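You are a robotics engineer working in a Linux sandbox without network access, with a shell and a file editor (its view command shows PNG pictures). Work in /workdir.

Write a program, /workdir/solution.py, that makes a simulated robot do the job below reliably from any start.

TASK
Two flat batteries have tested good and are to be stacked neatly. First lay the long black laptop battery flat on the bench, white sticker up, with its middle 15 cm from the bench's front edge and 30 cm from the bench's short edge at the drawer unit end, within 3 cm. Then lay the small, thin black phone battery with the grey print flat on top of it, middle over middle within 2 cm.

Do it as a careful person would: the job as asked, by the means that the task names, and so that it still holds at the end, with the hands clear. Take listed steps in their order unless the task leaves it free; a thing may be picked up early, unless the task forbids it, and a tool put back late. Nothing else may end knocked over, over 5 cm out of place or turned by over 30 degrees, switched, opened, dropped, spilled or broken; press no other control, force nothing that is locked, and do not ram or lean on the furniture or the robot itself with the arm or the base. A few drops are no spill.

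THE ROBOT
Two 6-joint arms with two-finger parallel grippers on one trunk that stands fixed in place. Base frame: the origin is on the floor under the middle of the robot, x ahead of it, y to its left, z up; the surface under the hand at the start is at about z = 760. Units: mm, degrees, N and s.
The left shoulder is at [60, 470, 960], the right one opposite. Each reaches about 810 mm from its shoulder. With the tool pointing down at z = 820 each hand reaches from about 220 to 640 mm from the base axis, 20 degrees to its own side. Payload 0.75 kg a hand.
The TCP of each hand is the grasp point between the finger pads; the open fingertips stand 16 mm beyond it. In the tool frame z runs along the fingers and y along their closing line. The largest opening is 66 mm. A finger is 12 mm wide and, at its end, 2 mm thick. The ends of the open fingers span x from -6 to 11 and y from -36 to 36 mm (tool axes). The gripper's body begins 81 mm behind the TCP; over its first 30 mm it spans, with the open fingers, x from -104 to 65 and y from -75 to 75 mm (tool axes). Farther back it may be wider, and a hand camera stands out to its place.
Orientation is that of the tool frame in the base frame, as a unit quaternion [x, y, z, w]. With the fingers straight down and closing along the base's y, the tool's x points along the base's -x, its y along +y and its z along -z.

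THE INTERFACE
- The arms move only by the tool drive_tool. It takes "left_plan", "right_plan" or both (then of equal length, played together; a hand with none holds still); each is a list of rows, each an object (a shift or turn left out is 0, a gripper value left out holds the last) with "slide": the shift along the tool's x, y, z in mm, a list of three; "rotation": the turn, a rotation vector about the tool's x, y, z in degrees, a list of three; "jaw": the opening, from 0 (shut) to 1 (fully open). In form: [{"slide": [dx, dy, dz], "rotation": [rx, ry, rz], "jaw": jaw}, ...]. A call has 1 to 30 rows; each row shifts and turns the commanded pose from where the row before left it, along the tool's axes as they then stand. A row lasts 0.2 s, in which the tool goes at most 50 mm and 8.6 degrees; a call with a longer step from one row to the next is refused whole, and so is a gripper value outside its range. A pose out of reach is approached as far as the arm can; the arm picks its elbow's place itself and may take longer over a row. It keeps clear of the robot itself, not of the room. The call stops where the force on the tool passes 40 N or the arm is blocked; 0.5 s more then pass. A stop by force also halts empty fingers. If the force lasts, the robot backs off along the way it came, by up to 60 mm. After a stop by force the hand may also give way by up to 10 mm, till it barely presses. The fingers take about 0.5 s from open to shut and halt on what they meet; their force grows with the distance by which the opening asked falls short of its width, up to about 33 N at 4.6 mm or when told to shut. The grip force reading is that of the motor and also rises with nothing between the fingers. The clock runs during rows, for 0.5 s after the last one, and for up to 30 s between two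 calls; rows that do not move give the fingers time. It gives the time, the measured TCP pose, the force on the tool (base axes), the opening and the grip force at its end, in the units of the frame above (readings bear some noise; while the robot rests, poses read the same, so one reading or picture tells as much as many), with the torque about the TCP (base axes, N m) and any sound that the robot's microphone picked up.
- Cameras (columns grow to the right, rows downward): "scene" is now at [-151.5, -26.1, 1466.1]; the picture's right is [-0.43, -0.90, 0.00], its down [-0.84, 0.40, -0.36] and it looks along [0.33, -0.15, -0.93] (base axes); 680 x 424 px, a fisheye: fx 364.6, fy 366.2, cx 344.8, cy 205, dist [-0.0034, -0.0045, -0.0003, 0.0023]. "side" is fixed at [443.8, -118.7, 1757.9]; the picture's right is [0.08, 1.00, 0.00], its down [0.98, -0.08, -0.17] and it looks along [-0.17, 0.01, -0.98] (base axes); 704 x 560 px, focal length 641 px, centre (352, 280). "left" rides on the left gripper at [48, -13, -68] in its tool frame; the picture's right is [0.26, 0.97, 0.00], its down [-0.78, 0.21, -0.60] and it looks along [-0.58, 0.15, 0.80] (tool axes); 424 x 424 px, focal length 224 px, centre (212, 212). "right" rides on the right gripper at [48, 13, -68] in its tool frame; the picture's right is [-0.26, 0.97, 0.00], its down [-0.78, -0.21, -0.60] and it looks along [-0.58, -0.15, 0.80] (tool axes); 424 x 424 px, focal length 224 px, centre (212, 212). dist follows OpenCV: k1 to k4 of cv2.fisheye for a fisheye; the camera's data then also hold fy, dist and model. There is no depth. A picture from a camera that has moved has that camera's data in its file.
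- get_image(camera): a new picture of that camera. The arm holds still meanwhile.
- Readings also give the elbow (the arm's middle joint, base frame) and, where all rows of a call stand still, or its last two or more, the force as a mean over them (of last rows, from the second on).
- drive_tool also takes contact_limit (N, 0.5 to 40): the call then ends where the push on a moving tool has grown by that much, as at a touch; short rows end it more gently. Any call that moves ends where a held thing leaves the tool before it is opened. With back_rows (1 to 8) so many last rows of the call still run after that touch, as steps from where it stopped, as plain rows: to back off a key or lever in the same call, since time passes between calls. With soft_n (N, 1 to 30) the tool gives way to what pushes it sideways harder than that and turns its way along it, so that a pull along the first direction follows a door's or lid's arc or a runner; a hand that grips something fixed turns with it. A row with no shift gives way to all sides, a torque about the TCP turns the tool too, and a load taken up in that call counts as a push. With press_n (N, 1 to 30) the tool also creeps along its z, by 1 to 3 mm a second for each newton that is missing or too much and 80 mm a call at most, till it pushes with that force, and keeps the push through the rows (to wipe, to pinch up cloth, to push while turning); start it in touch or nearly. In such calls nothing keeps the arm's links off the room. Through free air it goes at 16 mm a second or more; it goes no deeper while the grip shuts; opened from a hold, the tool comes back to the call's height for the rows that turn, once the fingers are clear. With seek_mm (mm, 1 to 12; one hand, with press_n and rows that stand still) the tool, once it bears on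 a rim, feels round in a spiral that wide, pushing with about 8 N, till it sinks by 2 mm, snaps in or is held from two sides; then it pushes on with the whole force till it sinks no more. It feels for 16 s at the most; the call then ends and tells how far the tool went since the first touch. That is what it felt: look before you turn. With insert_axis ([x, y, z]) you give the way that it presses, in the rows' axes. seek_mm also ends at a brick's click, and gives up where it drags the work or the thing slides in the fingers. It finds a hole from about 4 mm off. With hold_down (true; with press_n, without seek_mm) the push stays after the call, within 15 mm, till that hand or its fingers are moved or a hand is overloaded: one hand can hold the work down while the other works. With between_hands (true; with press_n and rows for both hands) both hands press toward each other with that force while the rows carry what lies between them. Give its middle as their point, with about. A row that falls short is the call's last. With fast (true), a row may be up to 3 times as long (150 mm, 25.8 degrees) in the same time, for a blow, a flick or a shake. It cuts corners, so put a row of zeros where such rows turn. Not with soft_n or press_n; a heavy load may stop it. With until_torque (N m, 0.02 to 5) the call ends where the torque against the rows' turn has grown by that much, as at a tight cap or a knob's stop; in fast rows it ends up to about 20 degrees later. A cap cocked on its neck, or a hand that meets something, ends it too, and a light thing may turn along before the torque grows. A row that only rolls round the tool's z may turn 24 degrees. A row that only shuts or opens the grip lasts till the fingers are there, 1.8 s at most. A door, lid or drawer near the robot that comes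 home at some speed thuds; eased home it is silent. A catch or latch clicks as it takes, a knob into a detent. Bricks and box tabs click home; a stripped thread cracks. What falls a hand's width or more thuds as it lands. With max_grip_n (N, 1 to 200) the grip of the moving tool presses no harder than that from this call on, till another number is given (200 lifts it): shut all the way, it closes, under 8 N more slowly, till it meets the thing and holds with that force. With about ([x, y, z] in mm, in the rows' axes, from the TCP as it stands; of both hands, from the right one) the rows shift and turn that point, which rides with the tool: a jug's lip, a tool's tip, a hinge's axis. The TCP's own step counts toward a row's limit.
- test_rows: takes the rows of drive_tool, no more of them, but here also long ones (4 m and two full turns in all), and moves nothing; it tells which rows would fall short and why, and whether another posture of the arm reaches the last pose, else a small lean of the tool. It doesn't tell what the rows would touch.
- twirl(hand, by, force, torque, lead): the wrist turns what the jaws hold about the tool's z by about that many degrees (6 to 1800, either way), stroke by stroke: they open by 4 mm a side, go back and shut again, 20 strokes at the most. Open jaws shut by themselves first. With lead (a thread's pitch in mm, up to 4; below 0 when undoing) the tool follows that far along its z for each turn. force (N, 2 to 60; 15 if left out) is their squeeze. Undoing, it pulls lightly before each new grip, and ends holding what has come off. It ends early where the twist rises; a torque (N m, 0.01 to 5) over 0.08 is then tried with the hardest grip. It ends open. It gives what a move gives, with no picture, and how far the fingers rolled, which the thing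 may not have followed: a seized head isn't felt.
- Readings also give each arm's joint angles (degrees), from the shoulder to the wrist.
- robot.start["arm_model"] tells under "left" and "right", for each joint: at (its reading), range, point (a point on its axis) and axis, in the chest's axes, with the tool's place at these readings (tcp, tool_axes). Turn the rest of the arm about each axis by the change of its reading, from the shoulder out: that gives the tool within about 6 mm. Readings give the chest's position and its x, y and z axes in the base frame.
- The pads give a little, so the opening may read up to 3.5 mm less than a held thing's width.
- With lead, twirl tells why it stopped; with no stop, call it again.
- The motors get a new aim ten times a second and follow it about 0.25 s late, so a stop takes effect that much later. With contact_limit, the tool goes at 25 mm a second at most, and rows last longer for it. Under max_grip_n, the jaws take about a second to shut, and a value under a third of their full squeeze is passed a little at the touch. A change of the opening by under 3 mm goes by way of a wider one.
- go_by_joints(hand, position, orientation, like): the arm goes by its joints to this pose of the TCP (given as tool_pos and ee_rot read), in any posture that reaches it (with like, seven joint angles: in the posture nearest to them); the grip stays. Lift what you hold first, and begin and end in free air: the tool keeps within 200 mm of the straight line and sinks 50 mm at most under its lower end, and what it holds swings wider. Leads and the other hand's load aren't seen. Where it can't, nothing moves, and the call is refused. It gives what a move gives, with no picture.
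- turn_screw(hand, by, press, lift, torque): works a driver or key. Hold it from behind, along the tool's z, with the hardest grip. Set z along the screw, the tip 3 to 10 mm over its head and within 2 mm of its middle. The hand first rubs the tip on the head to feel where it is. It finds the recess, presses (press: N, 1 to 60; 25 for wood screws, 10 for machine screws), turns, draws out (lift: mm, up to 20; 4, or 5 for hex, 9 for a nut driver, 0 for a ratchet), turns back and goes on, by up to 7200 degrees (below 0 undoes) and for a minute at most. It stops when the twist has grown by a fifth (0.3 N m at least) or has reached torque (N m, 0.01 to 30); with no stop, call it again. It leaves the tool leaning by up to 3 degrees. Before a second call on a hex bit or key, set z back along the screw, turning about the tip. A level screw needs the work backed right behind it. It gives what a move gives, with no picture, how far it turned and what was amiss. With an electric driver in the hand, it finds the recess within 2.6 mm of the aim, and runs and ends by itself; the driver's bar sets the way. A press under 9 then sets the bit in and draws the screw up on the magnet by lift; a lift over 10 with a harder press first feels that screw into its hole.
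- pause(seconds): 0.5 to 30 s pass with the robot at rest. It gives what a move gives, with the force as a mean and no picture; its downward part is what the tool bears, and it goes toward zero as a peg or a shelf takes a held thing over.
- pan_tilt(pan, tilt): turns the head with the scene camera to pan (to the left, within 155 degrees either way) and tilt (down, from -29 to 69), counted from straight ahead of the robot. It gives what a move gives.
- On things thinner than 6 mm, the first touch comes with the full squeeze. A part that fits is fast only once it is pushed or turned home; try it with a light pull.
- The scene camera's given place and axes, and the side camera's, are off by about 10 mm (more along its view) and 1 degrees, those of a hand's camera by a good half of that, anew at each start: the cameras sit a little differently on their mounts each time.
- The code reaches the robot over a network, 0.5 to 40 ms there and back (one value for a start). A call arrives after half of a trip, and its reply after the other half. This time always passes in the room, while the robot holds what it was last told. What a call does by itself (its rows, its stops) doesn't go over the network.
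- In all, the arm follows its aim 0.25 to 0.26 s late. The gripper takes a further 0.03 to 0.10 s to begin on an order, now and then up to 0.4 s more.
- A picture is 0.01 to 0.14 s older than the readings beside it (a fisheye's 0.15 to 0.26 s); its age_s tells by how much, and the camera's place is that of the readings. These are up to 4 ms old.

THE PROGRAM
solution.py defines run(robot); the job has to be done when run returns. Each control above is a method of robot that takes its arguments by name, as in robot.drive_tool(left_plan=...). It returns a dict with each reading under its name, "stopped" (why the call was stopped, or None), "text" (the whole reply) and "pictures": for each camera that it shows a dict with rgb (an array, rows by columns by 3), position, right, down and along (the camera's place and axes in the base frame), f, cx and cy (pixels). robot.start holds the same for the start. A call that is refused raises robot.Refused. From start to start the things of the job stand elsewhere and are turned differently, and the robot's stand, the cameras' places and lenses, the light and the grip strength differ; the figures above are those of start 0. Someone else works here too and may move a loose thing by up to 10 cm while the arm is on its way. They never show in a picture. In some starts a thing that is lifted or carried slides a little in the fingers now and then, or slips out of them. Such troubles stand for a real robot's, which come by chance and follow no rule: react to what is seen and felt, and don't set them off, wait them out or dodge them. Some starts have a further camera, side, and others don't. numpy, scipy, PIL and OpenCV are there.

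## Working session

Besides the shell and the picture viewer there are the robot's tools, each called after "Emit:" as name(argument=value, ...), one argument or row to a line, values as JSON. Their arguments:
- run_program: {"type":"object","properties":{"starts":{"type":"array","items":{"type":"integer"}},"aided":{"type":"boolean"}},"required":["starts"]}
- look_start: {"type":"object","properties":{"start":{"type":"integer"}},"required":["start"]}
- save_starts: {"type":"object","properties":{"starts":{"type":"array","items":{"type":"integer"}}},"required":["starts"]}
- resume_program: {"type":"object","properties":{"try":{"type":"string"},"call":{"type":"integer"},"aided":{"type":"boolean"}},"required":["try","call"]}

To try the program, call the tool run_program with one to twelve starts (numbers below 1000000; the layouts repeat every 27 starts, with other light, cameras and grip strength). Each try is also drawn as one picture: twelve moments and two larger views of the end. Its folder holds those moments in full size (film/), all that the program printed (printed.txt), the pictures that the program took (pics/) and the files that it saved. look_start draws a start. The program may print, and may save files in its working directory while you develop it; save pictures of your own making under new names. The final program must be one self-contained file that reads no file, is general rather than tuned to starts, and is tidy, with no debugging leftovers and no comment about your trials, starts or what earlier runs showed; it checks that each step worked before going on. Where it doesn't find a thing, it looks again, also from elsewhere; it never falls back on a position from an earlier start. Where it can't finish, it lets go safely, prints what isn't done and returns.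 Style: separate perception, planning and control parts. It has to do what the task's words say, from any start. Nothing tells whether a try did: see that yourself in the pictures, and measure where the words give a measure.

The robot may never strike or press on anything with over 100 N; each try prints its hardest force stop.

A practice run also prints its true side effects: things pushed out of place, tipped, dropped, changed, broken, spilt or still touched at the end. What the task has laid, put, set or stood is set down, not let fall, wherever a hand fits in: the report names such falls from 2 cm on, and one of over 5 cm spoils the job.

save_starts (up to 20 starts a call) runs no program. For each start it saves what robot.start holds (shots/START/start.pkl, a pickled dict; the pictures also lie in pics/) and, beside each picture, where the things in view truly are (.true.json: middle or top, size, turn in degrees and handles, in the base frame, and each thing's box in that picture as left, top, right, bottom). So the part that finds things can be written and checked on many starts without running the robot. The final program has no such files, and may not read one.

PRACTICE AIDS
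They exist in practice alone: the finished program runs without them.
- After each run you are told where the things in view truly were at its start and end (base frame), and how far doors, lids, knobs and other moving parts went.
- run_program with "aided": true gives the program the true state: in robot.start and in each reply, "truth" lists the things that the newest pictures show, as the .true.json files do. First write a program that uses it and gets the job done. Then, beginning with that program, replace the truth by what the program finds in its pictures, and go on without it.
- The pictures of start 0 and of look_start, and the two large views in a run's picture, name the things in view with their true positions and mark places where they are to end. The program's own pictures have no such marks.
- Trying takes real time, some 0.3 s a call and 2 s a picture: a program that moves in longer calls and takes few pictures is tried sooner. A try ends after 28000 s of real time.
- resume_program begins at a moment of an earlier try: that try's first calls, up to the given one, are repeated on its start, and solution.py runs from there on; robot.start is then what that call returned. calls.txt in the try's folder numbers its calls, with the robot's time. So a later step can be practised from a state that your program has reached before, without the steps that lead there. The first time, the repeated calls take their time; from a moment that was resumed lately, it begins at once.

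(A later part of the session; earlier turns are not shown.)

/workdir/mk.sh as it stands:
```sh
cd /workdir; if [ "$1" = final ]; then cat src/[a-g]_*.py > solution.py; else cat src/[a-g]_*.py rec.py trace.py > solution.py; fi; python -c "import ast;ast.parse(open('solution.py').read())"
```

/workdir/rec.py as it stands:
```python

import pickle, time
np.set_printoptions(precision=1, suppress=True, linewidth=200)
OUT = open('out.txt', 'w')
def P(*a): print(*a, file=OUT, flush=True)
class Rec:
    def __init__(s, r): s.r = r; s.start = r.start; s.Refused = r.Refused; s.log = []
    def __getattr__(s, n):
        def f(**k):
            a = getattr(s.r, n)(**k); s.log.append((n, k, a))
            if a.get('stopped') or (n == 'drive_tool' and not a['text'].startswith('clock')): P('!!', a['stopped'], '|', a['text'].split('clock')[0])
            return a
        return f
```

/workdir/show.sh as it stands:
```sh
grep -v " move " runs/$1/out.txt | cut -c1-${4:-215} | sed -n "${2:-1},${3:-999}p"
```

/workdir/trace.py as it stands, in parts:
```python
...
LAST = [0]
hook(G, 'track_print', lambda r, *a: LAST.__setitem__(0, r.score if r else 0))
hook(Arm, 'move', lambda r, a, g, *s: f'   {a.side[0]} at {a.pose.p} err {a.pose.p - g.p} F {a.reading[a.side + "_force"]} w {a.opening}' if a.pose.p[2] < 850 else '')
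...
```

Emit:
run_program(
  starts=[4,16,19,23,25,26,5,8],
  aided=true,
)

```text
start 4: the program crashed; ended at 40 s after 26 calls; force stops 0; side effects: none; picture: runs/012_start4/film.png
truly, at the start (base frame, mm): laptop battery middle [557.0, -171.0, 768.0], turned -135.0 degrees; bench end top [537.0, -99.0, 760.0], turned -135.0 degrees; phone battery middle [629.0, 99.0, 762.0], turned 76.0 degrees; print key middle [514.0, -429.0, 831.0], slid to -0.0 (shut 0.0, open 2.0); second network plug middle [677.0, 16.0, 765.0], turned -135.0 degrees; label printer middle [561.0, -436.0, 802.0], turned -135.0 degrees; first network plug middle [705.0, 45.0, 765.0], turned -135.0 degrees; red test probe middle [675.0, -201.0, 765.0], turned -138.0 degrees; black test probe middle [690.0, -223.0, 765.0], turned -138.0 degrees; blue patch lead middle [707.0, -38.0, 763.0]; computer power button middle [667.0, -434.0, 796.0], slid to -0.0 (shut 0.0, open 2.0); black test lead middle [752.0, -203.0, 774.0]; black banana plug middle [771.0, -143.0, 795.0], turned 149.0 degrees
truly, at the end (base frame, mm): laptop battery middle [557.0, -171.0, 768.0], turned -135.0 degrees; bench end top [537.0, -99.0, 760.0], turned -135.0 degrees; phone battery middle [629.0, 99.0, 762.0], turned 76.0 degrees; red test probe middle [675.0, -201.0, 765.0], turned -138.0 degrees; black test probe middle [690.0, -223.0, 765.0], turned -138.0 degrees; black test lead middle [752.0, -203.0, 774.0]; blue patch lead middle [707.0, -38.0, 763.0]; black banana plug middle [771.0, -143.0, 795.0], turned 149.0 degrees; second network plug middle [677.0, 16.0, 765.0], turned -135.0 degrees; print key middle [514.0, -429.0, 831.0], slid to -0.0 (shut 0.0, open 2.0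); meter dial middle [808.0, -117.0, 800.0], turned to -60.0 degrees (shut -60.0, open 60.0); label printer middle [561.0, -436.0, 802.0], turned -135.0 degrees; multimeter middle [811.0, -112.0, 778.0], turned 149.0 degrees; first network plug middle [705.0, 45.0, 765.0], turned -135.0 degrees; white tablet cable usb plug middle [809.0, -229.0, 764.0], turned -120.0 degrees; computer power button middle [667.0, -434.0, 796.0], slid to -0.0 (shut 0.0, open 2.0)
truly, parts that move: print key slides from 0 (shut) to 2 (open) mm: -0 at the start, -0 to -0 on the way, -0 at the end; computer power button slides from 0 (shut) to 2 (open) mm: -0 at the start, -0 to -0 on the way, -0 at the end; meter dial turns from -60 (shut) to 60 (open) degrees: -60 at the start, -60 to -60 on the way, -60 at the end
Traceback (most recent call last):
  File "solution.py", line 1437, in run
    try: Job(REC).run()
         ~~~~~~~~~~~~^^
  File "solution.py", line 1363, in run
    self.attempt(self.next_step)
    ~~~~~~~~~~~~^^^^^^^^^^^^^^^^
  File "solution.py", line 1349, in attempt
    step()
    ~~~~^^
  File "solution.py", line 1340, in next_step
    self.transfer(LAPTOP, place)
    ~~~~~~~~~~~~~^^^^^^^^^^^^^^^
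  File "solution.py", line 1312, in transfer
    hand.pick()
    ~~~~~~~~~^^
  File "solution.py", line 1125, in pick
    self.approach()
    ~~~~~~~~~~~~~^^
  File "solution.py", line 1090, in approach
    pose = self.observe(battery)
  File "solution.py", line 1403, in g
    t = time.time(); r = f(*a, **k); s = show(r, *a, **k)
                         ~^^^^^^^^^
  File "solution.py", line 1056, in observe
    sighting = track_print(view, battery, self.poses[battery].levelled(), 50, close_up=True)
  File "solution.py", line 1403, in g
    t = time.time(); r = f(*a, **k); s = show(r, *a, **k)
                                         ~~~~^^^^^^^^^^^^
TypeError: <lambda>() got an unexpected keyword argument 'close_up'

start 16: the program crashed; ended at 44 s after 26 calls; force stops 0; side effects: none; picture: runs/012_start16/film.png
truly, at the start (base frame, mm): laptop battery middle [553.0, -192.0, 768.0], turned -135.0 degrees; bench end top [537.0, -99.0, 760.0], turned -135.0 degrees; phone battery middle [631.0, 165.0, 762.0], turned 59.0 degrees; print key middle [514.0, -429.0, 831.0], slid to -0.0 (shut 0.0, open 2.0); label printer middle [561.0, -436.0, 802.0], turned -135.0 degrees; red test probe middle [675.0, -201.0, 765.0], turned -138.0 degrees; black test probe middle [690.0, -223.0, 765.0], turned -138.0 degrees; second network plug middle [677.0, 16.0, 765.0], turned -135.0 degrees; black test lead middle [752.0, -203.0, 774.0]; first network plug middle [705.0, 45.0, 765.0], turned -135.0 degrees; blue patch lead middle [707.0, -38.0, 763.0]; black banana plug middle [771.0, -144.0, 795.0], turned 149.0 degrees; red banana plug middle [801.0, -162.0, 795.0], turned 149.0 degrees; usb stick middle [752.0, -433.0, 832.0], turned -135.0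 degrees; meter dial middle [808.0, -117.0, 800.0], turned to -60.0 degrees (shut -60.0, open 60.0); white tablet cable usb plug middle [809.0, -230.0, 764.0], turned -120.0 degrees
truly, at the end (base frame, mm): laptop battery middle [553.0, -192.0, 768.0], turned -135.0 degrees; bench end top [537.0, -99.0, 760.0], turned -135.0 degrees; phone battery middle [631.0, 165.0, 762.0], turned 59.0 degrees; red test probe middle [675.0, -201.0, 765.0], turned -138.0 degrees; black test probe middle [690.0, -223.0, 765.0], turned -138.0 degrees; black test lead middle [752.0, -203.0, 774.0]; print key middle [514.0, -429.0, 831.0], slid to -0.0 (shut 0.0, open 2.0); black banana plug middle [771.0, -144.0, 795.0], turned 149.0 degrees; label printer middle [561.0, -436.0, 802.0], turned -135.0 degrees; blue patch lead middle [707.0, -38.0, 763.0]; red banana plug middle [801.0, -162.0, 795.0], turned 149.0 degrees; second network plug middle [677.0, 16.0, 765.0], turned -135.0 degrees; meter dial middle [808.0, -117.0, 800.0], turned to -60.0 degrees (shut -60.0, open 60.0); white tablet cable usb plug middle [809.0, -230.0, 764.0], turned -120.0 degrees; multimeter middle [811.0, -112.0, 778.0], turned 149.0 degrees; white camera cable usb plug middle [836.0, -248.0, 764.0], turned -110.0 degrees
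truly, parts that move: print key slides from 0 (shut) to 2 (open) mm: -0 at the start, -0 to -0 on the way, -0 at the end; meter dial turns from -60 (shut) to 60 (open) degrees: -60 at the start, -60 to -60 on the way, -60 at the end; computer power button slides from 0 (shut) to 2 (open) mm: -0 at the start, -0 to -0 on the way, -0 at the end
Traceback (most recent call last):
  File "solution.py", line 1437, in run
    try: Job(REC).run()
         ~~~~~~~~~~~~^^
  File "solution.py", line 1363, in run
    self.attempt(self.next_step)
    ~~~~~~~~~~~~^^^^^^^^^^^^^^^^
  File "solution.py", line 1349, in attempt
    step()
    ~~~~^^
  File "solution.py", line 1340, in next_step
    self.transfer(LAPTOP, place)
    ~~~~~~~~~~~~~^^^^^^^^^^^^^^^
  File "solution.py", line 1312, in transfer
    hand.pick()
    ~~~~~~~~~^^
  File "solution.py", line 1125, in pick
    self.approach()
    ~~~~~~~~~~~~~^^
  File "solution.py", line 1090, in approach
    pose = self.observe(battery)
  File "solution.py", line 1403, in g
    t = time.time(); r = f(*a, **k); s = show(r, *a, **k)
                         ~^^^^^^^^^
  File "solution.py", line 1056, in observe
    sighting = track_print(view, battery, self.poses[battery].levelled(), 50, close_up=True)
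  File "solution.py", line 1403, in g
    t = time.time(); r = f(*a, **k); s = show(r, *a, **k)
                                         ~~~~^^^^^^^^^^^^
TypeError: <lambda>() got an unexpected keyword argument 'close_up'

start 19: the program crashed; ended at 42 s after 26 calls; force stops 0; side effects: none; picture: runs/012_start19/film.png
truly, at the start (base frame, mm): laptop battery middle [553.0, -181.0, 768.0], turned -135.0 degrees; bench end top [537.0, -99.0, 760.0], turned -135.0 degrees; phone battery middle [637.0, 114.0, 762.0], turned 28.0 degrees; print key middle [514.0, -429.0, 831.0], slid to -0.0 (shut 0.0, open 2.0); second network plug middle [677.0, 16.0, 765.0], turned -135.0 degrees
truly, at the end (base frame, mm): laptop battery middle [553.0, -181.0, 768.0], turned -135.0 degrees; bench end top [537.0, -99.0, 760.0], turned -135.0 degrees; phone battery middle [637.0, 114.0, 762.0], turned 28.0 degrees; red test probe middle [675.0, -201.0, 765.0], turned -138.0 degrees; black test probe middle [690.0, -223.0, 765.0], turned -138.0 degrees; black test lead middle [752.0, -203.0, 774.0]; black banana plug middle [771.0, -144.0, 795.0], turned 149.0 degrees; blue patch lead middle [707.0, -38.0, 763.0]; print key middle [514.0, -429.0, 831.0], slid to -0.0 (shut 0.0, open 2.0); second network plug middle [677.0, 16.0, 765.0], turned -135.0 degrees; label printer middle [561.0, -436.0, 802.0], turned -135.0 degrees; meter dial middle [808.0, -117.0, 800.0], turned to -60.0 degrees (shut -60.0, open 60.0); multimeter middle [811.0, -112.0, 778.0], turned 149.0 degrees; white tablet cable usb plug middle [809.0, -230.0, 764.0], turned -120.0 degrees; computer power button middle [667.0, -434.0, 796.0], slid to -0.0 (shut 0.0, open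 2.0); first network plug middle [705.0, 45.0, 765.0], turned -135.0 degrees
truly, parts that move: print key slides from 0 (shut) to 2 (open) mm: -0 at the start, -0 to -0 on the way, -0 at the end; computer power button slides from 0 (shut) to 2 (open) mm: -0 at the start, -0 to -0 on the way, -0 at the end; meter dial turns from -60 (shut) to 60 (open) degrees: -60 at the start, -60 to -60 on the way, -60 at the end
Traceback (most recent call last):
  File "solution.py", line 1437, in run
    try: Job(REC).run()
         ~~~~~~~~~~~~^^
  File "solution.py", line 1363, in run
    self.attempt(self.next_step)
    ~~~~~~~~~~~~^^^^^^^^^^^^^^^^
  File "solution.py", line 1349, in attempt
    step()
    ~~~~^^
  File "solution.py", line 1340, in next_step
    self.transfer(LAPTOP, place)
    ~~~~~~~~~~~~~^^^^^^^^^^^^^^^
  File "solution.py", line 1312, in transfer
    hand.pick()
    ~~~~~~~~~^^
  File "solution.py", line 1125, in pick
    self.approach()
    ~~~~~~~~~~~~~^^
  File "solution.py", line 1090, in approach
    pose = self.observe(battery)
  File "solution.py", line 1403, in g
    t = time.time(); r = f(*a, **k); s = show(r, *a, **k)
                         ~^^^^^^^^^
  File "solution.py", line 1056, in observe
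    sighting = track_print(view, battery, self.poses[battery].levelled(), 50, close_up=True)
  File "solution.py", line 1403, in g
    t = time.time(); r = f(*a, **k); s = show(r, *a, **k)
                                         ~~~~^^^^^^^^^^^^
TypeError: <lambda>() got an unexpected keyword argument 'close_up'

start 23: the program crashed; ended at 39 s after 26 calls; force stops 0; side effects: none; picture: runs/012_start23/film.png
truly, at the start (base frame, mm): laptop battery middle [576.0, -199.0, 768.0], turned -135.0 degrees; bench end top [537.0, -99.0, 760.0], turned -135.0 degrees; phone battery middle [632.0, 126.0, 762.0], turned 41.0 degrees; print key middle [514.0, -429.0, 831.0], slid to -0.0 (shut 0.0, open 2.0); label printer middle [561.0, -436.0, 802.0], turned -135.0 degrees; red test probe middle [675.0, -201.0, 765.0], turned -138.0 degrees; black test probe middle [690.0, -223.0, 765.0], turned -138.0 degrees; computer power button middle [667.0, -434.0, 796.0], slid to -0.0 (shut 0.0, open 2.0); black test lead middle [752.0, -203.0, 774.0]; blue patch lead middle [707.0, -38.0, 763.0]; second network plug middle [677.0, 16.0, 765.0], turned -135.0 degrees; usb stick middle [752.0, -433.0, 832.0], turned -135.0 degrees; first network plug middle [705.0, 45.0, 765.0], turned -135.0 degrees; meter dial middle [808.0, -117.0, 800.0], turned to -60.0 degrees (shut -60.0, open 60.0)
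truly, at the end (base frame, mm): laptop battery middle [576.0, -199.0, 768.0], turned -135.0 degrees; bench end top [537.0, -99.0, 760.0], turned -135.0 degrees; phone battery middle [632.0, 126.0, 762.0], turned 41.0 degrees; red test probe middle [675.0, -201.0, 765.0], turned -138.0 degrees; black test probe middle [690.0, -223.0, 765.0], turned -138.0 degrees; black test lead middle [752.0, -203.0, 774.0]; black banana plug middle [771.0, -144.0, 795.0], turned 149.0 degrees; blue patch lead middle [707.0, -38.0, 763.0]; print key middle [514.0, -429.0, 831.0], slid to -0.0 (shut 0.0, open 2.0); red banana plug middle [801.0, -162.0, 795.0], turned 149.0 degrees; label printer middle [561.0, -436.0, 802.0], turned -135.0 degrees; second network plug middle [677.0, 16.0, 765.0], turned -135.0 degrees; meter dial middle [808.0, -117.0, 800.0], turned to -60.0 degrees (shut -60.0, open 60.0); computer power button middle [667.0, -434.0, 796.0], slid to -0.0 (shut 0.0, open 2.0); multimeter middle [811.0, -112.0, 778.0], turned 149.0 degrees; first network plug middle [705.0, 45.0, 765.0], turned -135.0 degrees
truly, parts that move: print key slides from 0 (shut) to 2 (open) mm: -0 at the start, -0 to -0 on the way, -0 at the end; computer power button slides from 0 (shut) to 2 (open) mm: -0 at the start, -0 to -0 on the way, -0 at the end; meter dial turns from -60 (shut) to 60 (open) degrees: -60 at the start, -60 to -60 on the way, -60 at the end
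Traceback (most recent call last):
  File "solution.py", line 1437, in run
    try: Job(REC).run()
         ~~~~~~~~~~~~^^
  File "solution.py", line 1363, in run
    self.attempt(self.next_step)
    ~~~~~~~~~~~~^^^^^^^^^^^^^^^^
  File "solution.py", line 1349, in attempt
    step()
    ~~~~^^
  File "solution.py", line 1340, in next_step
    self.transfer(LAPTOP, place)
    ~~~~~~~~~~~~~^^^^^^^^^^^^^^^
  File "solution.py", line 1312, in transfer
    hand.pick()
    ~~~~~~~~~^^
  File "solution.py", line 1125, in pick
    self.approach()
    ~~~~~~~~~~~~~^^
  File "solution.py", line 1090, in approach
    pose = self.observe(battery)
  File "solution.py", line 1403, in g
    t = time.time(); r = f(*a, **k); s = show(r, *a, **k)
                         ~^^^^^^^^^
  File "solution.py", line 1056, in observe
    sighting = track_print(view, battery, self.poses[battery].levelled(), 50, close_up=True)
  File "solution.py", line 1403, in g
    t = time.time(); r = f(*a, **k); s = show(r, *a, **k)
                                         ~~~~^^^^^^^^^^^^
TypeError: <lambda>() got an unexpected keyword argument 'close_up'

start 25: the program crashed; ended at 45 s after 26 calls; force stops 0; side effects: none; picture: runs/012_start25/film.png
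truly, at the start (base frame, mm): laptop battery middle [547.0, -186.0, 768.0], turned -135.0 degrees; bench end top [537.0, -99.0, 760.0], turned -135.0 degrees; phone battery middle [630.0, 101.0, 762.0], turned -157.0 degrees; print key middle [514.0, -429.0, 831.0], slid to -0.0 (shut 0.0, open 2.0); label printer middle [561.0, -436.0, 802.0], turned -135.0 degrees; red test probe middle [675.0, -201.0, 765.0], turned -138.0 degrees; black test probe middle [690.0, -223.0, 765.0], turned -138.0 degrees; second network plug middle [677.0, 16.0, 765.0], turned -135.0 degrees; computer power button middle [667.0, -434.0, 796.0], slid to -0.0 (shut 0.0, open 2.0); blue patch lead middle [707.0, -38.0, 763.0]; black test lead middle [752.0, -203.0, 774.0]
truly, at the end (base frame, mm): laptop battery middle [547.0, -186.0, 768.0], turned -135.0 degrees; bench end top [537.0, -99.0, 760.0], turned -135.0 degrees; phone battery middle [630.0, 101.0, 762.0], turned -157.0 degrees; red test probe middle [675.0, -201.0, 765.0], turned -138.0 degrees; black test probe middle [690.0, -223.0, 765.0], turned -138.0 degrees; black test lead middle [752.0, -203.0, 774.0]; black banana plug middle [771.0, -143.0, 795.0], turned 149.0 degrees; print key middle [514.0, -429.0, 831.0], slid to -0.0 (shut 0.0, open 2.0); blue patch lead middle [707.0, -38.0, 763.0]; label printer middle [561.0, -436.0, 802.0], turned -135.0 degrees; second network plug middle [677.0, 16.0, 765.0], turned -135.0 degrees; red banana plug middle [801.0, -162.0, 795.0], turned 149.0 degrees; meter dial middle [808.0, -117.0, 800.0], turned to -60.0 degrees (shut -60.0, open 60.0); computer power button middle [667.0, -434.0, 796.0], slid to -0.0 (shut 0.0, open 2.0); white tablet cable usb plug middle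 [809.0, -229.0, 764.0], turned -120.0 degrees; multimeter middle [811.0, -112.0, 778.0], turned 149.0 degrees
truly, parts that move: print key slides from 0 (shut) to 2 (open) mm: -0 at the start, -0 to -0 on the way, -0 at the end; computer power button slides from 0 (shut) to 2 (open) mm: -0 at the start, -0 to -0 on the way, -0 at the end; meter dial turns from -60 (shut) to 60 (open) degrees: -60 at the start, -60 to -60 on the way, -60 at the end; top drawer slides from 0 (shut) to 400 (open) mm: 0 at the start, 0 to 0 on the way, 0 at the end
Traceback (most recent call last):
  File "solution.py", line 1437, in run
    try: Job(REC).run()
         ~~~~~~~~~~~~^^
  File "solution.py", line 1363, in run
    self.attempt(self.next_step)
    ~~~~~~~~~~~~^^^^^^^^^^^^^^^^
  File "solution.py", line 1349, in attempt
    step()
    ~~~~^^
  File "solution.py", line 1340, in next_step
    self.transfer(LAPTOP, place)
    ~~~~~~~~~~~~~^^^^^^^^^^^^^^^
  File "solution.py", line 1312, in transfer
    hand.pick()
    ~~~~~~~~~^^
  File "solution.py", line 1125, in pick
    self.approach()
    ~~~~~~~~~~~~~^^
  File "solution.py", line 1090, in approach
    pose = self.observe(battery)
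  File "solution.py", line 1403, in g
    t = time.time(); r = f(*a, **k); s = show(r, *a, **k)
                         ~^^^^^^^^^
  File "solution.py", line 1056, in observe
    sighting = track_print(view, battery, self.poses[battery].levelled(), 50, close_up=True)
  File "solution.py", line 1403, in g
    t = time.time(); r = f(*a, **k); s = show(r, *a, **k)
                                         ~~~~^^^^^^^^^^^^
TypeError: <lambda>() got an unexpected keyword argument 'close_up'

start 26: the program crashed; ended at 40 s after 26 calls; force stops 0; side effects: none; picture: runs/012_start26/film.png
truly, at the start (base frame, mm): laptop battery middle [569.0, -206.0, 768.0], turned -135.0 degrees; bench end top [537.0, -99.0, 760.0], turned -135.0 degrees; phone battery middle [608.0, 116.0, 762.0], turned -80.0 degrees; print key middle [514.0, -429.0, 831.0], slid to -0.0 (shut 0.0, open 2.0); label printer middle [561.0, -436.0, 802.0], turned -135.0 degrees; red test probe middle [675.0, -201.0, 765.0], turned -138.0 degrees; black test probe middle [690.0, -223.0, 765.0], turned -138.0 degrees; second network plug middle [677.0, 16.0, 765.0], turned -135.0 degrees
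truly, at the end (base frame, mm): laptop battery middle [569.0, -206.0, 768.0], turned -135.0 degrees; bench end top [537.0, -99.0, 760.0], turned -135.0 degrees; phone battery middle [608.0, 116.0, 762.0], turned -80.0 degrees; red test probe middle [675.0, -201.0, 765.0], turned -138.0 degrees; black test probe middle [690.0, -223.0, 765.0], turned -138.0 degrees; black test lead middle [752.0, -203.0, 774.0]; black banana plug middle [771.0, -144.0, 795.0], turned 149.0 degrees; print key middle [514.0, -429.0, 831.0], slid to -0.0 (shut 0.0, open 2.0); label printer middle [561.0, -436.0, 802.0], turned -135.0 degrees; blue patch lead middle [707.0, -38.0, 763.0]; red banana plug middle [801.0, -162.0, 795.0], turned 149.0 degrees; computer power button middle [667.0, -434.0, 796.0], slid to -0.0 (shut 0.0, open 2.0); meter dial middle [808.0, -117.0, 800.0], turned to -60.0 degrees (shut -60.0, open 60.0); second network plug middle [677.0, 16.0, 765.0], turned -135.0 degrees; multimeter middle [811.0, -112.0, 778.0], turned 149.0 degrees; usb stick middle [752.0, -433.0, 832.0], turned -135.0 degrees
truly, parts that move: print key slides from 0 (shut) to 2 (open) mm: -0 at the start, -0 to -0 on the way, -0 at the end; computer power button slides from 0 (shut) to 2 (open) mm: -0 at the start, -0 to -0 on the way, -0 at the end; meter dial turns from -60 (shut) to 60 (open) degrees: -60 at the start, -60 to -60 on the way, -60 at the end
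Traceback (most recent call last):
  File "solution.py", line 1437, in run
    try: Job(REC).run()
         ~~~~~~~~~~~~^^
  File "solution.py", line 1363, in run
    self.attempt(self.next_step)
    ~~~~~~~~~~~~^^^^^^^^^^^^^^^^
  File "solution.py", line 1349, in attempt
    step()
    ~~~~^^
  File "solution.py", line 1340, in next_step
    self.transfer(LAPTOP, place)
    ~~~~~~~~~~~~~^^^^^^^^^^^^^^^
  File "solution.py", line 1312, in transfer
    hand.pick()
    ~~~~~~~~~^^
  File "solution.py", line 1125, in pick
    self.approach()
    ~~~~~~~~~~~~~^^
  File "solution.py", line 1090, in approach
    pose = self.observe(battery)
  File "solution.py", line 1403, in g
    t = time.time(); r = f(*a, **k); s = show(r, *a, **k)
                         ~^^^^^^^^^
  File "solution.py", line 1056, in observe
    sighting = track_print(view, battery, self.poses[battery].levelled(), 50, close_up=True)
  File "solution.py", line 1403, in g
    t = time.time(); r = f(*a, **k); s = show(r, *a, **k)
                                         ~~~~^^^^^^^^^^^^
TypeError: <lambda>() got an unexpected keyword argument 'close_up'

start 5: the program crashed; ended at 39 s after 26 calls; force stops 0; side effects: none; picture: runs/012_start5/film.png
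truly, at the start (base frame, mm): laptop battery middle [500.0, -203.0, 768.0], turned -90.0 degrees; bench end top [400.0, -140.0, 760.0], turned -90.0 degrees; phone battery middle [316.0, 91.0, 762.0], turned -119.0 degrees; first network plug middle [417.0, 80.0, 765.0], turned -90.0 degrees; second network plug middle [417.0, 40.0, 765.0], turned -90.0 degrees; blue patch lead middle [477.0, 23.0, 763.0]; blue memory bundle middle [506.0, 162.0, 785.0], turned -114.0 degrees; print key middle [617.0, -390.0, 831.0], slid to -0.0 (shut 0.0, open 2.0); green memory bundle middle [520.0, 185.0, 770.0], turned -126.0 degrees; clear memory tray middle [522.0, 183.0, 768.0], turned -126.0 degrees; cable test key middle [562.0, 156.0, 785.0], slid to -0.0 (shut 0.0, open 2.0); red test lead middle [587.0, 104.0, 788.0]; label printer middle [655.0, -362.0, 802.0], turned -90.0 degrees; meter dial middle [604.0, 38.0, 800.0], turned to -60.0 degrees (shut -60.0, open 60.0); black banana plug middle [596.0, -7.0, 795.0], turned -166.0 degrees; multimeter middle [602.0, 44.0, 778.0], turned -166.0 degrees
truly, at the end (base frame, mm): laptop battery middle [500.0, -203.0, 768.0], turned -90.0 degrees; bench end top [400.0, -140.0, 760.0], turned -90.0 degrees; phone battery middle [316.0, 91.0, 762.0], turned -119.0 degrees; red test probe middle [569.0, -115.0, 765.0], turned -93.0 degrees; black test probe middle [595.0, -120.0, 765.0], turned -93.0 degrees; black test lead middle [625.0, -62.0, 774.0]; black banana plug middle [596.0, -7.0, 795.0], turned -166.0 degrees; label printer middle [655.0, -362.0, 802.0], turned -90.0 degrees; blue patch lead middle [477.0, 23.0, 763.0]; red banana plug middle [631.0, 2.0, 795.0], turned -166.0 degrees; white tablet cable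 usb plug middle [684.0, -40.0, 764.0], turned -75.0 degrees; meter dial middle [604.0, 38.0, 800.0], turned to -60.0 degrees (shut -60.0, open 60.0); second network plug middle [417.0, 40.0, 765.0], turned -90.0 degrees; multimeter middle [602.0, 44.0, 778.0], turned -166.0 degrees; white camera cable usb plug middle [717.0, -34.0, 764.0], turned -65.0 degrees; first network plug middle [417.0, 80.0, 765.0], turned -90.0 degrees
truly, parts that move: print key slides from 0 (shut) to 2 (open) mm: -0 at the start, -0 to -0 on the way, -0 at the end; cable test key slides from 0 (shut) to 2 (open) mm: -0 at the start, -0 to -0 on the way, -0 at the end; meter dial turns from -60 (shut) to 60 (open) degrees: -60 at the start, -60 to -60 on the way, -60 at the end; computer power button slides from 0 (shut) to 2 (open) mm: -0 at the start, -0 to -0 on the way, -0 at the end; monitor panel turns from 0 (shut) to 15 (open) degrees: -0 at the start, -0 to -0 on the way, -0 at the end
Traceback (most recent call last):
  File "solution.py", line 1437, in run
    try: Job(REC).run()
         ~~~~~~~~~~~~^^
  File "solution.py", line 1363, in run
    self.attempt(self.next_step)
    ~~~~~~~~~~~~^^^^^^^^^^^^^^^^
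  File "solution.py", line 1349, in attempt
    step()
    ~~~~^^
  File "solution.py", line 1340, in next_step
    self.transfer(LAPTOP, place)
    ~~~~~~~~~~~~~^^^^^^^^^^^^^^^
  File "solution.py", line 1312, in transfer
    hand.pick()
    ~~~~~~~~~^^
  File "solution.py", line 1125, in pick
    self.approach()
    ~~~~~~~~~~~~~^^
  File "solution.py", line 1090, in approach
    pose = self.observe(battery)
  File "solution.py", line 1403, in g
    t = time.time(); r = f(*a, **k); s = show(r, *a, **k)
                         ~^^^^^^^^^
  File "solution.py", line 1056, in observe
    sighting = track_print(view, battery, self.poses[battery].levelled(), 50, close_up=True)
  File "solution.py", line 1403, in g
    t = time.time(); r = f(*a, **k); s = show(r, *a, **k)
                                         ~~~~^^^^^^^^^^^^
TypeError: <lambda>() got an unexpected keyword argument 'close_up'

start 8: the program crashed; ended at 42 s after 26 calls; force stops 0; side effects: none; picture: runs/012_start8/film.png
truly, at the start (base frame, mm): laptop battery middle [545.0, -194.0, 768.0], turned -135.0 degrees; bench end top [537.0, -99.0, 760.0], turned -135.0 degrees; phone battery middle [632.0, 132.0, 762.0], turned -4.0 degrees; print key middle [514.0, -429.0, 831.0], slid to -0.0 (shut 0.0, open 2.0); label printer middle [561.0, -436.0, 802.0], turned -135.0 degrees; red test probe middle [675.0, -201.0, 765.0], turned -138.0 degrees; black test probe middle [690.0, -223.0, 765.0], turned -138.0 degrees; computer power button middle [667.0, -434.0, 796.0], slid to -0.0 (shut 0.0, open 2.0); blue patch lead middle [707.0, -38.0, 763.0]; second network plug middle [677.0, 16.0, 765.0], turned -135.0 degrees; black test lead middle [752.0, -203.0, 774.0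]; black banana plug middle [771.0, -143.0, 795.0], turned 149.0 degrees
truly, at the end (base frame, mm): laptop battery middle [545.0, -194.0, 768.0], turned -135.0 degrees; bench end top [537.0, -99.0, 760.0], turned -135.0 degrees; phone battery middle [632.0, 132.0, 762.0], turned -4.0 degrees; red test probe middle [675.0, -201.0, 765.0], turned -138.0 degrees; black test probe middle [690.0, -223.0, 765.0], turned -138.0 degrees; black test lead middle [752.0, -203.0, 774.0]; print key middle [514.0, -429.0, 831.0], slid to -0.0 (shut 0.0, open 2.0); black banana plug middle [771.0, -143.0, 795.0], turned 149.0 degrees; blue patch lead middle [707.0, -38.0, 763.0]; label printer middle [561.0, -436.0, 802.0], turned -135.0 degrees; second network plug middle [677.0, 16.0, 765.0], turned -135.0 degrees; computer power button middle [667.0, -434.0, 796.0], slid to -0.0 (shut 0.0, open 2.0); meter dial middle [808.0, -117.0, 800.0], turned to -60.0 degrees (shut -60.0, open 60.0); white tablet cable usb plug middle [809.0, -229.0, 764.0], turned -120.0 degrees; multimeter middle [811.0, -112.0, 778.0], turned 149.0 degrees; first network plug middle [705.0, 45.0, 765.0], turned -135.0 degrees
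truly, parts that move: print key slides from 0 (shut) to 2 (open) mm: -0 at the start, -0 to -0 on the way, -0 at the end; computer power button slides from 0 (shut) to 2 (open) mm: -0 at the start, -0 to -0 on the way, -0 at the end; meter dial turns from -60 (shut) to 60 (open) degrees: -60 at the start, -60 to -60 on the way, -60 at the end
Traceback (most recent call last):
  File "solution.py", line 1437, in run
    try: Job(REC).run()
         ~~~~~~~~~~~~^^
  File "solution.py", line 1363, in run
    self.attempt(self.next_step)
    ~~~~~~~~~~~~^^^^^^^^^^^^^^^^
  File "solution.py", line 1349, in attempt
    step()
    ~~~~^^
  File "solution.py", line 1340, in next_step
    self.transfer(LAPTOP, place)
    ~~~~~~~~~~~~~^^^^^^^^^^^^^^^
  File "solution.py", line 1312, in transfer
    hand.pick()
    ~~~~~~~~~^^
  File "solution.py", line 1125, in pick
    self.approach()
    ~~~~~~~~~~~~~^^
  File "solution.py", line 1090, in approach
    pose = self.observe(battery)
  File "solution.py", line 1403, in g
    t = time.time(); r = f(*a, **k); s = show(r, *a, **k)
                         ~^^^^^^^^^
  File "solution.py", line 1056, in observe
    sighting = track_print(view, battery, self.poses[battery].levelled(), 50, close_up=True)
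  File "solution.py", line 1403, in g
    t = time.time(); r = f(*a, **k); s = show(r, *a, **k)
                                         ~~~~^^^^^^^^^^^^
TypeError: <lambda>() got an unexpected keyword argument 'close_up'
```

```bash
cd /workdir; sed -i "s/hook(G, 'track_print', lambda r, \*a: /hook(G, 'track_print', lambda r, *a, **k: /" trace.py; grep -n "track_print" trace.py; sh mk.sh; rm -rf runs/012_*
```

```text
43:hook(G, 'track_print', lambda r, *a, **k: LAST.__setitem__(0, r.score if r else 0))
```

Emit:
run_program(
  starts=[4],
  aided=true,
)

```text
start 4: the program ran to its end; ended at 273 s after 198 calls; force stops 0; side effects: none; picture: runs/013_start4/film.png
truly, at the start (base frame, mm): laptop battery middle [557.0, -171.0, 768.0], turned -135.0 degrees; bench end top [537.0, -99.0, 760.0], turned -135.0 degrees; phone battery middle [629.0, 99.0, 762.0], turned 76.0 degrees; print key middle [514.0, -429.0, 831.0], slid to -0.0 (shut 0.0, open 2.0); second network plug middle [677.0, 16.0, 765.0], turned -135.0 degrees; label printer middle [561.0, -436.0, 802.0], turned -135.0 degrees; first network plug middle [705.0, 45.0, 765.0], turned -135.0 degrees; red test probe middle [675.0, -201.0, 765.0], turned -138.0 degrees; black test probe middle [690.0, -223.0, 765.0], turned -138.0 degrees; blue patch lead middle [707.0, -38.0, 763.0]; computer power button middle [667.0, -434.0, 796.0], slid to -0.0 (shut 0.0, open 2.0); black test lead middle [752.0, -203.0, 774.0]; black banana plug middle [771.0, -143.0, 795.0], turned 149.0 degrees
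truly, at the end (base frame, mm): laptop battery middle [514.0, -51.0, 768.0], turned -134.0 degrees; bench end top [537.0, -99.0, 760.0], turned -135.0 degrees; phone battery middle [513.0, -54.0, 778.0], turned 47.0 degrees; print key middle [514.0, -429.0, 831.0], slid to -0.0 (shut 0.0, open 2.0)
truly, parts that move: print key slides from 0 (shut) to 2 (open) mm: -0 at the start, -0 to -0 on the way, -0 at the end; computer power button slides from 0 (shut) to 2 (open) mm: -0 at the start, -0 to -0 on the way, -0 at the end; meter dial turns from -60 (shut) to 60 (open) degrees: -60 at the start, -60 to -60 on the way, -60 at the end; top drawer slides from 0 (shut) to 400 (open) mm: 0 at the start, 0 to 0 on the way, 0 at the end; cable test key slides from 0 (shut) to 2 (open) mm: -0 at the start, -0 to -0 on the way, -0 at the end; second network plug latch slides from 0 (shut) to 1 (open) mm: -0 at the start, -0 to -0 on the way, -0 at the end
Setback: the laptop battery was not where it had been seen.
Done: the laptop battery lies 150 mm from the front edge and 293 mm from the short edge, with the phone battery 3 mm off its middle.
```

```bash
cd /workdir; sh show.sh 013_start4 1 200 230
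```

```text
#5 calibrate_mount [ 61.8 -11.9 -74.4] 0.99 
#10 calibrate_mount [ 41.8  11.3 -67. ] 1.00 
#21 measure_scene [([ 195.2 -152.7  760. ] y-45.0 t0.0), {laptop: ([ 550.5 -168.6  776. ] y-134.3 t0.0), phone : ([622.9 101.2 765. ] y76.5 t0.0)}] uv [262.5 240.   16. ] T[557.0, -171.0, 768.0] y-135 t0 T[629.0, 99.0, 762.0] y76 
#21 measure_scene uverr [-2.6 -3.2] [5s]
#21 choose_grip Grip(side='right', heading=180, lean=18, twist=180, back=0) spare 91 53 place ([511.  -49.8 776. ] y45.0 t0.0) 
#25 observe laptop ([ 554.2 -175.7  774.9] y-134.9 t0.0) s0.96 tip-top [ 4.1  7.8 85.6] hand [180.6  13.7  -0.7] skew [-3.7  2.4 -0. ] T[557.0, -171.0, 768.0] y-135 t0 
#27 observe laptop ([ 555.2 -173.8  775.3] y-135.1 t0.0) s0.95 tip-top [-1.8 -2.8 54.5] hand [180.1  18.7   0.8] skew [-2.4  2.3 -0. ] T[557.0, -171.0, 768.0] y-135 t0 
#32 observe laptop ([ 556.1 -172.6  776. ] y-135.0 t0.0) s0.90 tip-top [-2.  -0.2 21. ] hand [180.   18.7   1. ] skew [-1.3  2.5  0. ] T[557.0, -171.0, 768.0] y-135 t0 
#35 observe laptop ([ 556.3 -172.2  775.5] y-134.9 t0.0) s0.89 tip-top [ 0.9 -0.1 13.3] hand [180.1  18.1   1.6] skew [-0.1  3.7  0. ] T[557.0, -171.0, 768.0] y-135 t0 
#40 observe laptop ([ 557.6 -172.6  775.6] y-135.0 t0.0) s0.89 tip-top [ -2.    2.5 -10.9] hand [180.4  18.6   0.5] skew [0.6 3.4 0.1] T[557.0, -171.0, 768.0] y-135 t0 
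#41 set_jaws r 0 -> 36.8 at [ 554.7 -172.9  764.5] 
#44 look_at_load load [ -5.5  -0.3 -10.3] [-179.6   18.2    2. ] s0.88 at ([ 554.9 -173.6  789.7] y-135.0 t1.6) T[555.0, -172.0, 782.0] y-135 t0 
#51 look_at_load load [-5.8 -0.4 -9.6] [-179.8   17.8    1.4] s0.89 at ([520.1 -53.9 789.7] y-134.8 t0.7) T[520.0, -53.0, 783.0] y-135 t1 
#58 lower_until_touch err [-0.1 -0.2 -0.6] [14s]
#59 set_jaws r 59.0 -> 58.8 at [515.3 -55.6 764.3] [4s]
#62 set_jaws r 66.0 -> 65.8 at [515.8 -56.2 812.1] 
#71 measure_scene [([ 196.  -154.6  760. ] y-44.5 t0.0), {laptop: ([511.6 -51.1 776. ] y-134.7 t0.0), phone : ([622.7 101.2 765. ] y76.6 t0.0)}] uv [152.5 295.   16. ] T[517.0, -53.0, 768.0] y-135 t0 T[629.0, 99.0, 762.0] y76 t0 
#71 measure_scene uverr [-0.8 -3.4] 
#71 choose_grip Grip(side='left', heading=270, lean=36, twist=180, back=0) spare 48 40 place ([511.6 -51.1 781. ] y-134.7 t0.0) 
#75 observe laptop ([511.8 -60.2 776.6] y-137.3 t0.0) s0.98 tip-top [-8.1  5.  81. ] hand [92.6 34.6 -4. ] skew [-2.1  3.9  0. ] T[517.0, -53.0, 768.0] y-135 t0 
#81 set_jaws l 66.0 -> 66.1 at [511.5 -60.2 841.9] 
>> Setback: the laptop battery was not where it had been seen.
#91 measure_scene [([ 197.9 -157.   760. ] y-44.0 t0.0), {laptop: ([425.2 -15.2 776. ] y-135.4 t0.0), phone : ([623.   99.7 765. ] y76.6 t0.0)}] uv [ 65. 260.  16.] T[430.0, -16.0, 768.0] y-135 t0 T[629.0, 99.0, 762.0] y76 t0 [8s]
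#91 measure_scene uverr [-0.6 -3. ] [8s]
#91 choose_grip Grip(side='right', heading=180, lean=16, twist=180, back=0) spare 78 48 place ([509.4 -51.8 776. ] y46.0 t0.0) 
#95 observe laptop ([427.3 -21.  774.3] y-135.1 t0.0) s0.95 tip-top [ 2.6  5.5 85.3] hand [179.5  12.5  -2.3] skew [-4.1  1.3 -0.1] T[430.0, -16.0, 768.0] y-135 t0 
#98 observe laptop ([427.6 -18.3 774.6] y-135.3 t0.0) s0.96 tip-top [-2.8 -0.7 52.6] hand [180.7  16.5   1.3] skew [-2.9  1.7 -0. ] T[430.0, -16.0, 768.0] y-135 t0 
#102 observe laptop ([428.7 -17.3 774.7] y-135.2 t0.0) s0.94 tip-top [-2.7  0.4 21.4] hand [179.5  16.2   0.1] skew [-2.5  1.3 -0. ] T[430.0, -16.0, 768.0] y-135 t0 
#105 observe laptop ([429.1 -16.8 774.8] y-135.1 t0.0) s0.93 tip-top [-1.1 -0.1  9. ] hand [179.9  15.9   0.4] skew [-2.3  1.6 -0. ] T[430.0, -16.0, 768.0] y-135 t0 
#107 observe laptop ([430.  -16.8 775. ] y-135.1 t0.0) s0.90 tip-top [ -1.4  -0.5 -12.4] hand [180.1  16.4   1.9] skew [-0.7  2.5 -0. ] T[430.0, -16.0, 768.0] y-135 t0 
#108 set_jaws r 0 -> 36.8 at [429.7 -18.5 762.5] 
#111 look_at_load load [ -4.6  -0.1 -11.4] [-179.9   14.9    2.2] s0.91 at ([430.7 -17.5 789.1] y-135.2 t1.6) T[431.0, -17.0, 782.0] y-135 t2 
#117 look_at_load load [ -4.3   0.1 -12.1] [-179.7   15.4    3.5] s0.89 at ([513.9 -52.9 789.9] y-134.3 t1.3) T[514.0, -52.0, 782.0] y-134 t1 
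#125 lower_until_touch err [-0.2  1.1  1.1] [12s]
#126 set_jaws r 59.0 -> 58.4 at [511.7 -51.1 764.5] 
#129 set_jaws r 66.0 -> 65.5 at [512.4 -51.9 809.4] 
#138 measure_scene [([ 195.7 -157.9  760. ] y-44.0 t0.0), {laptop: ([508.6 -49.9 776. ] y-133.6 t0.0), phone : ([622.9 100.8 765. ] y76.7 t0.0)}] uv [150. 295.  16.] T[514.0, -51.0, 768.0] y-134 t0 T[629.0, 99.0, 762.0] y76 t0 
#138 measure_scene uverr [ 0.2 -2.7] 
#138 choose_grip Grip(side='left', heading=270, lean=36, twist=180, back=0) spare 47 42 place ([508.6 -49.9 781. ] y-133.6 t0.0) 
#142 observe laptop ([508.3 -58.4 776.8] y-136.2 t0.0) s0.98 tip-top [-7.6  6.6 81.1] hand [92.5 34.4 -4. ] skew [-2.   3.8  0. ] T[514.0, -51.0, 768.0] y-134 t0 
#144 observe laptop ([508.5 -58.9 777.4] y-136.6 t0.0) s0.98 tip-top [-1.5  0.1 34.5] hand [90.2 36.   0.2] skew [-1.8  3.4  0. ] T[514.0, -51.0, 768.0] y-134 t0 
#145 set_jaws l 66.0 -> 66.1 at [507.5 -57.8 811.8] 
#149 observe phone  ([628.6  92.9 766.7] y72.5 t0.0) s0.99 tip-top [ -3.2   5.5 100.8] hand [-85.5  35.5  -3. ] skew [-2.3  1.8  0. ] T[629.0, 99.0, 762.0] y76 t0 
#151 observe phone  ([628.1  92.2 766.6] y72.5 t0.0) s0.99 tip-top [-0.5  3.4 64.3] hand [-89.8  35.5   0.1] skew [-2.4  2.   0. ] T[629.0, 99.0, 762.0] y76 t0 
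#153 observe phone  ([627.7  91.7 766.8] y72.3 t0.0) s0.99 tip-top [ 2.1  0.7 37.4] hand [-90.   36.    0.1] skew [-2.4  1.9  0. ] T[629.0, 99.0, 762.0] y76 t0 
#156 observe phone  ([627.   91.3 766.7] y72.2 t0.0) s0.99 tip-top [ 0.7 -0.8 12.3] hand [-89.8  36.2  -0.3] skew [-2.3  1.9  0. ] T[629.0, 99.0, 762.0] y76 t0 
#162 lower_until_touch err [ 1.2 -0.7  1.7] [9s]
#163 observe phone  ([627.3  91.  766.5] y72.2 t0.0) s0.98 tip-top [ 0.9 -0.1 -0.3] hand [-90.1  36.2  -0.1] skew [-2.3  2.1  0. ] T[629.0, 99.0, 762.0] y76 t0 
#164 set_jaws l 0 -> 59.8 at [628.   90.6 766.4] 
#167 look_at_load load [ 0.9  0.2 -1.4] [-89.8  36.    0.1] s0.98 at ([626.9  92.3 797.3] y72.1 t0.2) T[629.0, 100.0, 792.0] y76 t0 
#178 look_at_load load [ 1.1  0.2 -1.6] [-89.7  36.2   0.2] s0.97 at ([508.7 -58.9 796.6] y43.4 t0.4) T[513.0, -53.0, 793.0] y47 t0 
#183 lower_until_touch err [ 0.6 -1.8  0.5] [8s]
#184 set_jaws l 66.0 -> 66.1 at [510.2 -62.1 781.9] 
#187 set_jaws l 66.0 -> 66.1 at [512.9 -64.1 831.6] 
#197 measure_scene [([ 195.9 -154.2  760. ] y-44.0 t0.0), {laptop: ([507. -48. 776.] y-133.8 t0.0), phone : ([508.  -50.5 781. ] y47.2 t0.0)}] uv [150.  292.5  16. ] T[514.0, -51.0, 768.0] y-134 t0 T[513.0, -54.0, 778.0] y47 t0 [5
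#197 measure_scene uverr [ 0.2 -5.2] [5s]
>> Done: the laptop battery lies 150 mm from the front edge and 293 mm from the short edge, with the phone battery 3 mm off its middle.
```

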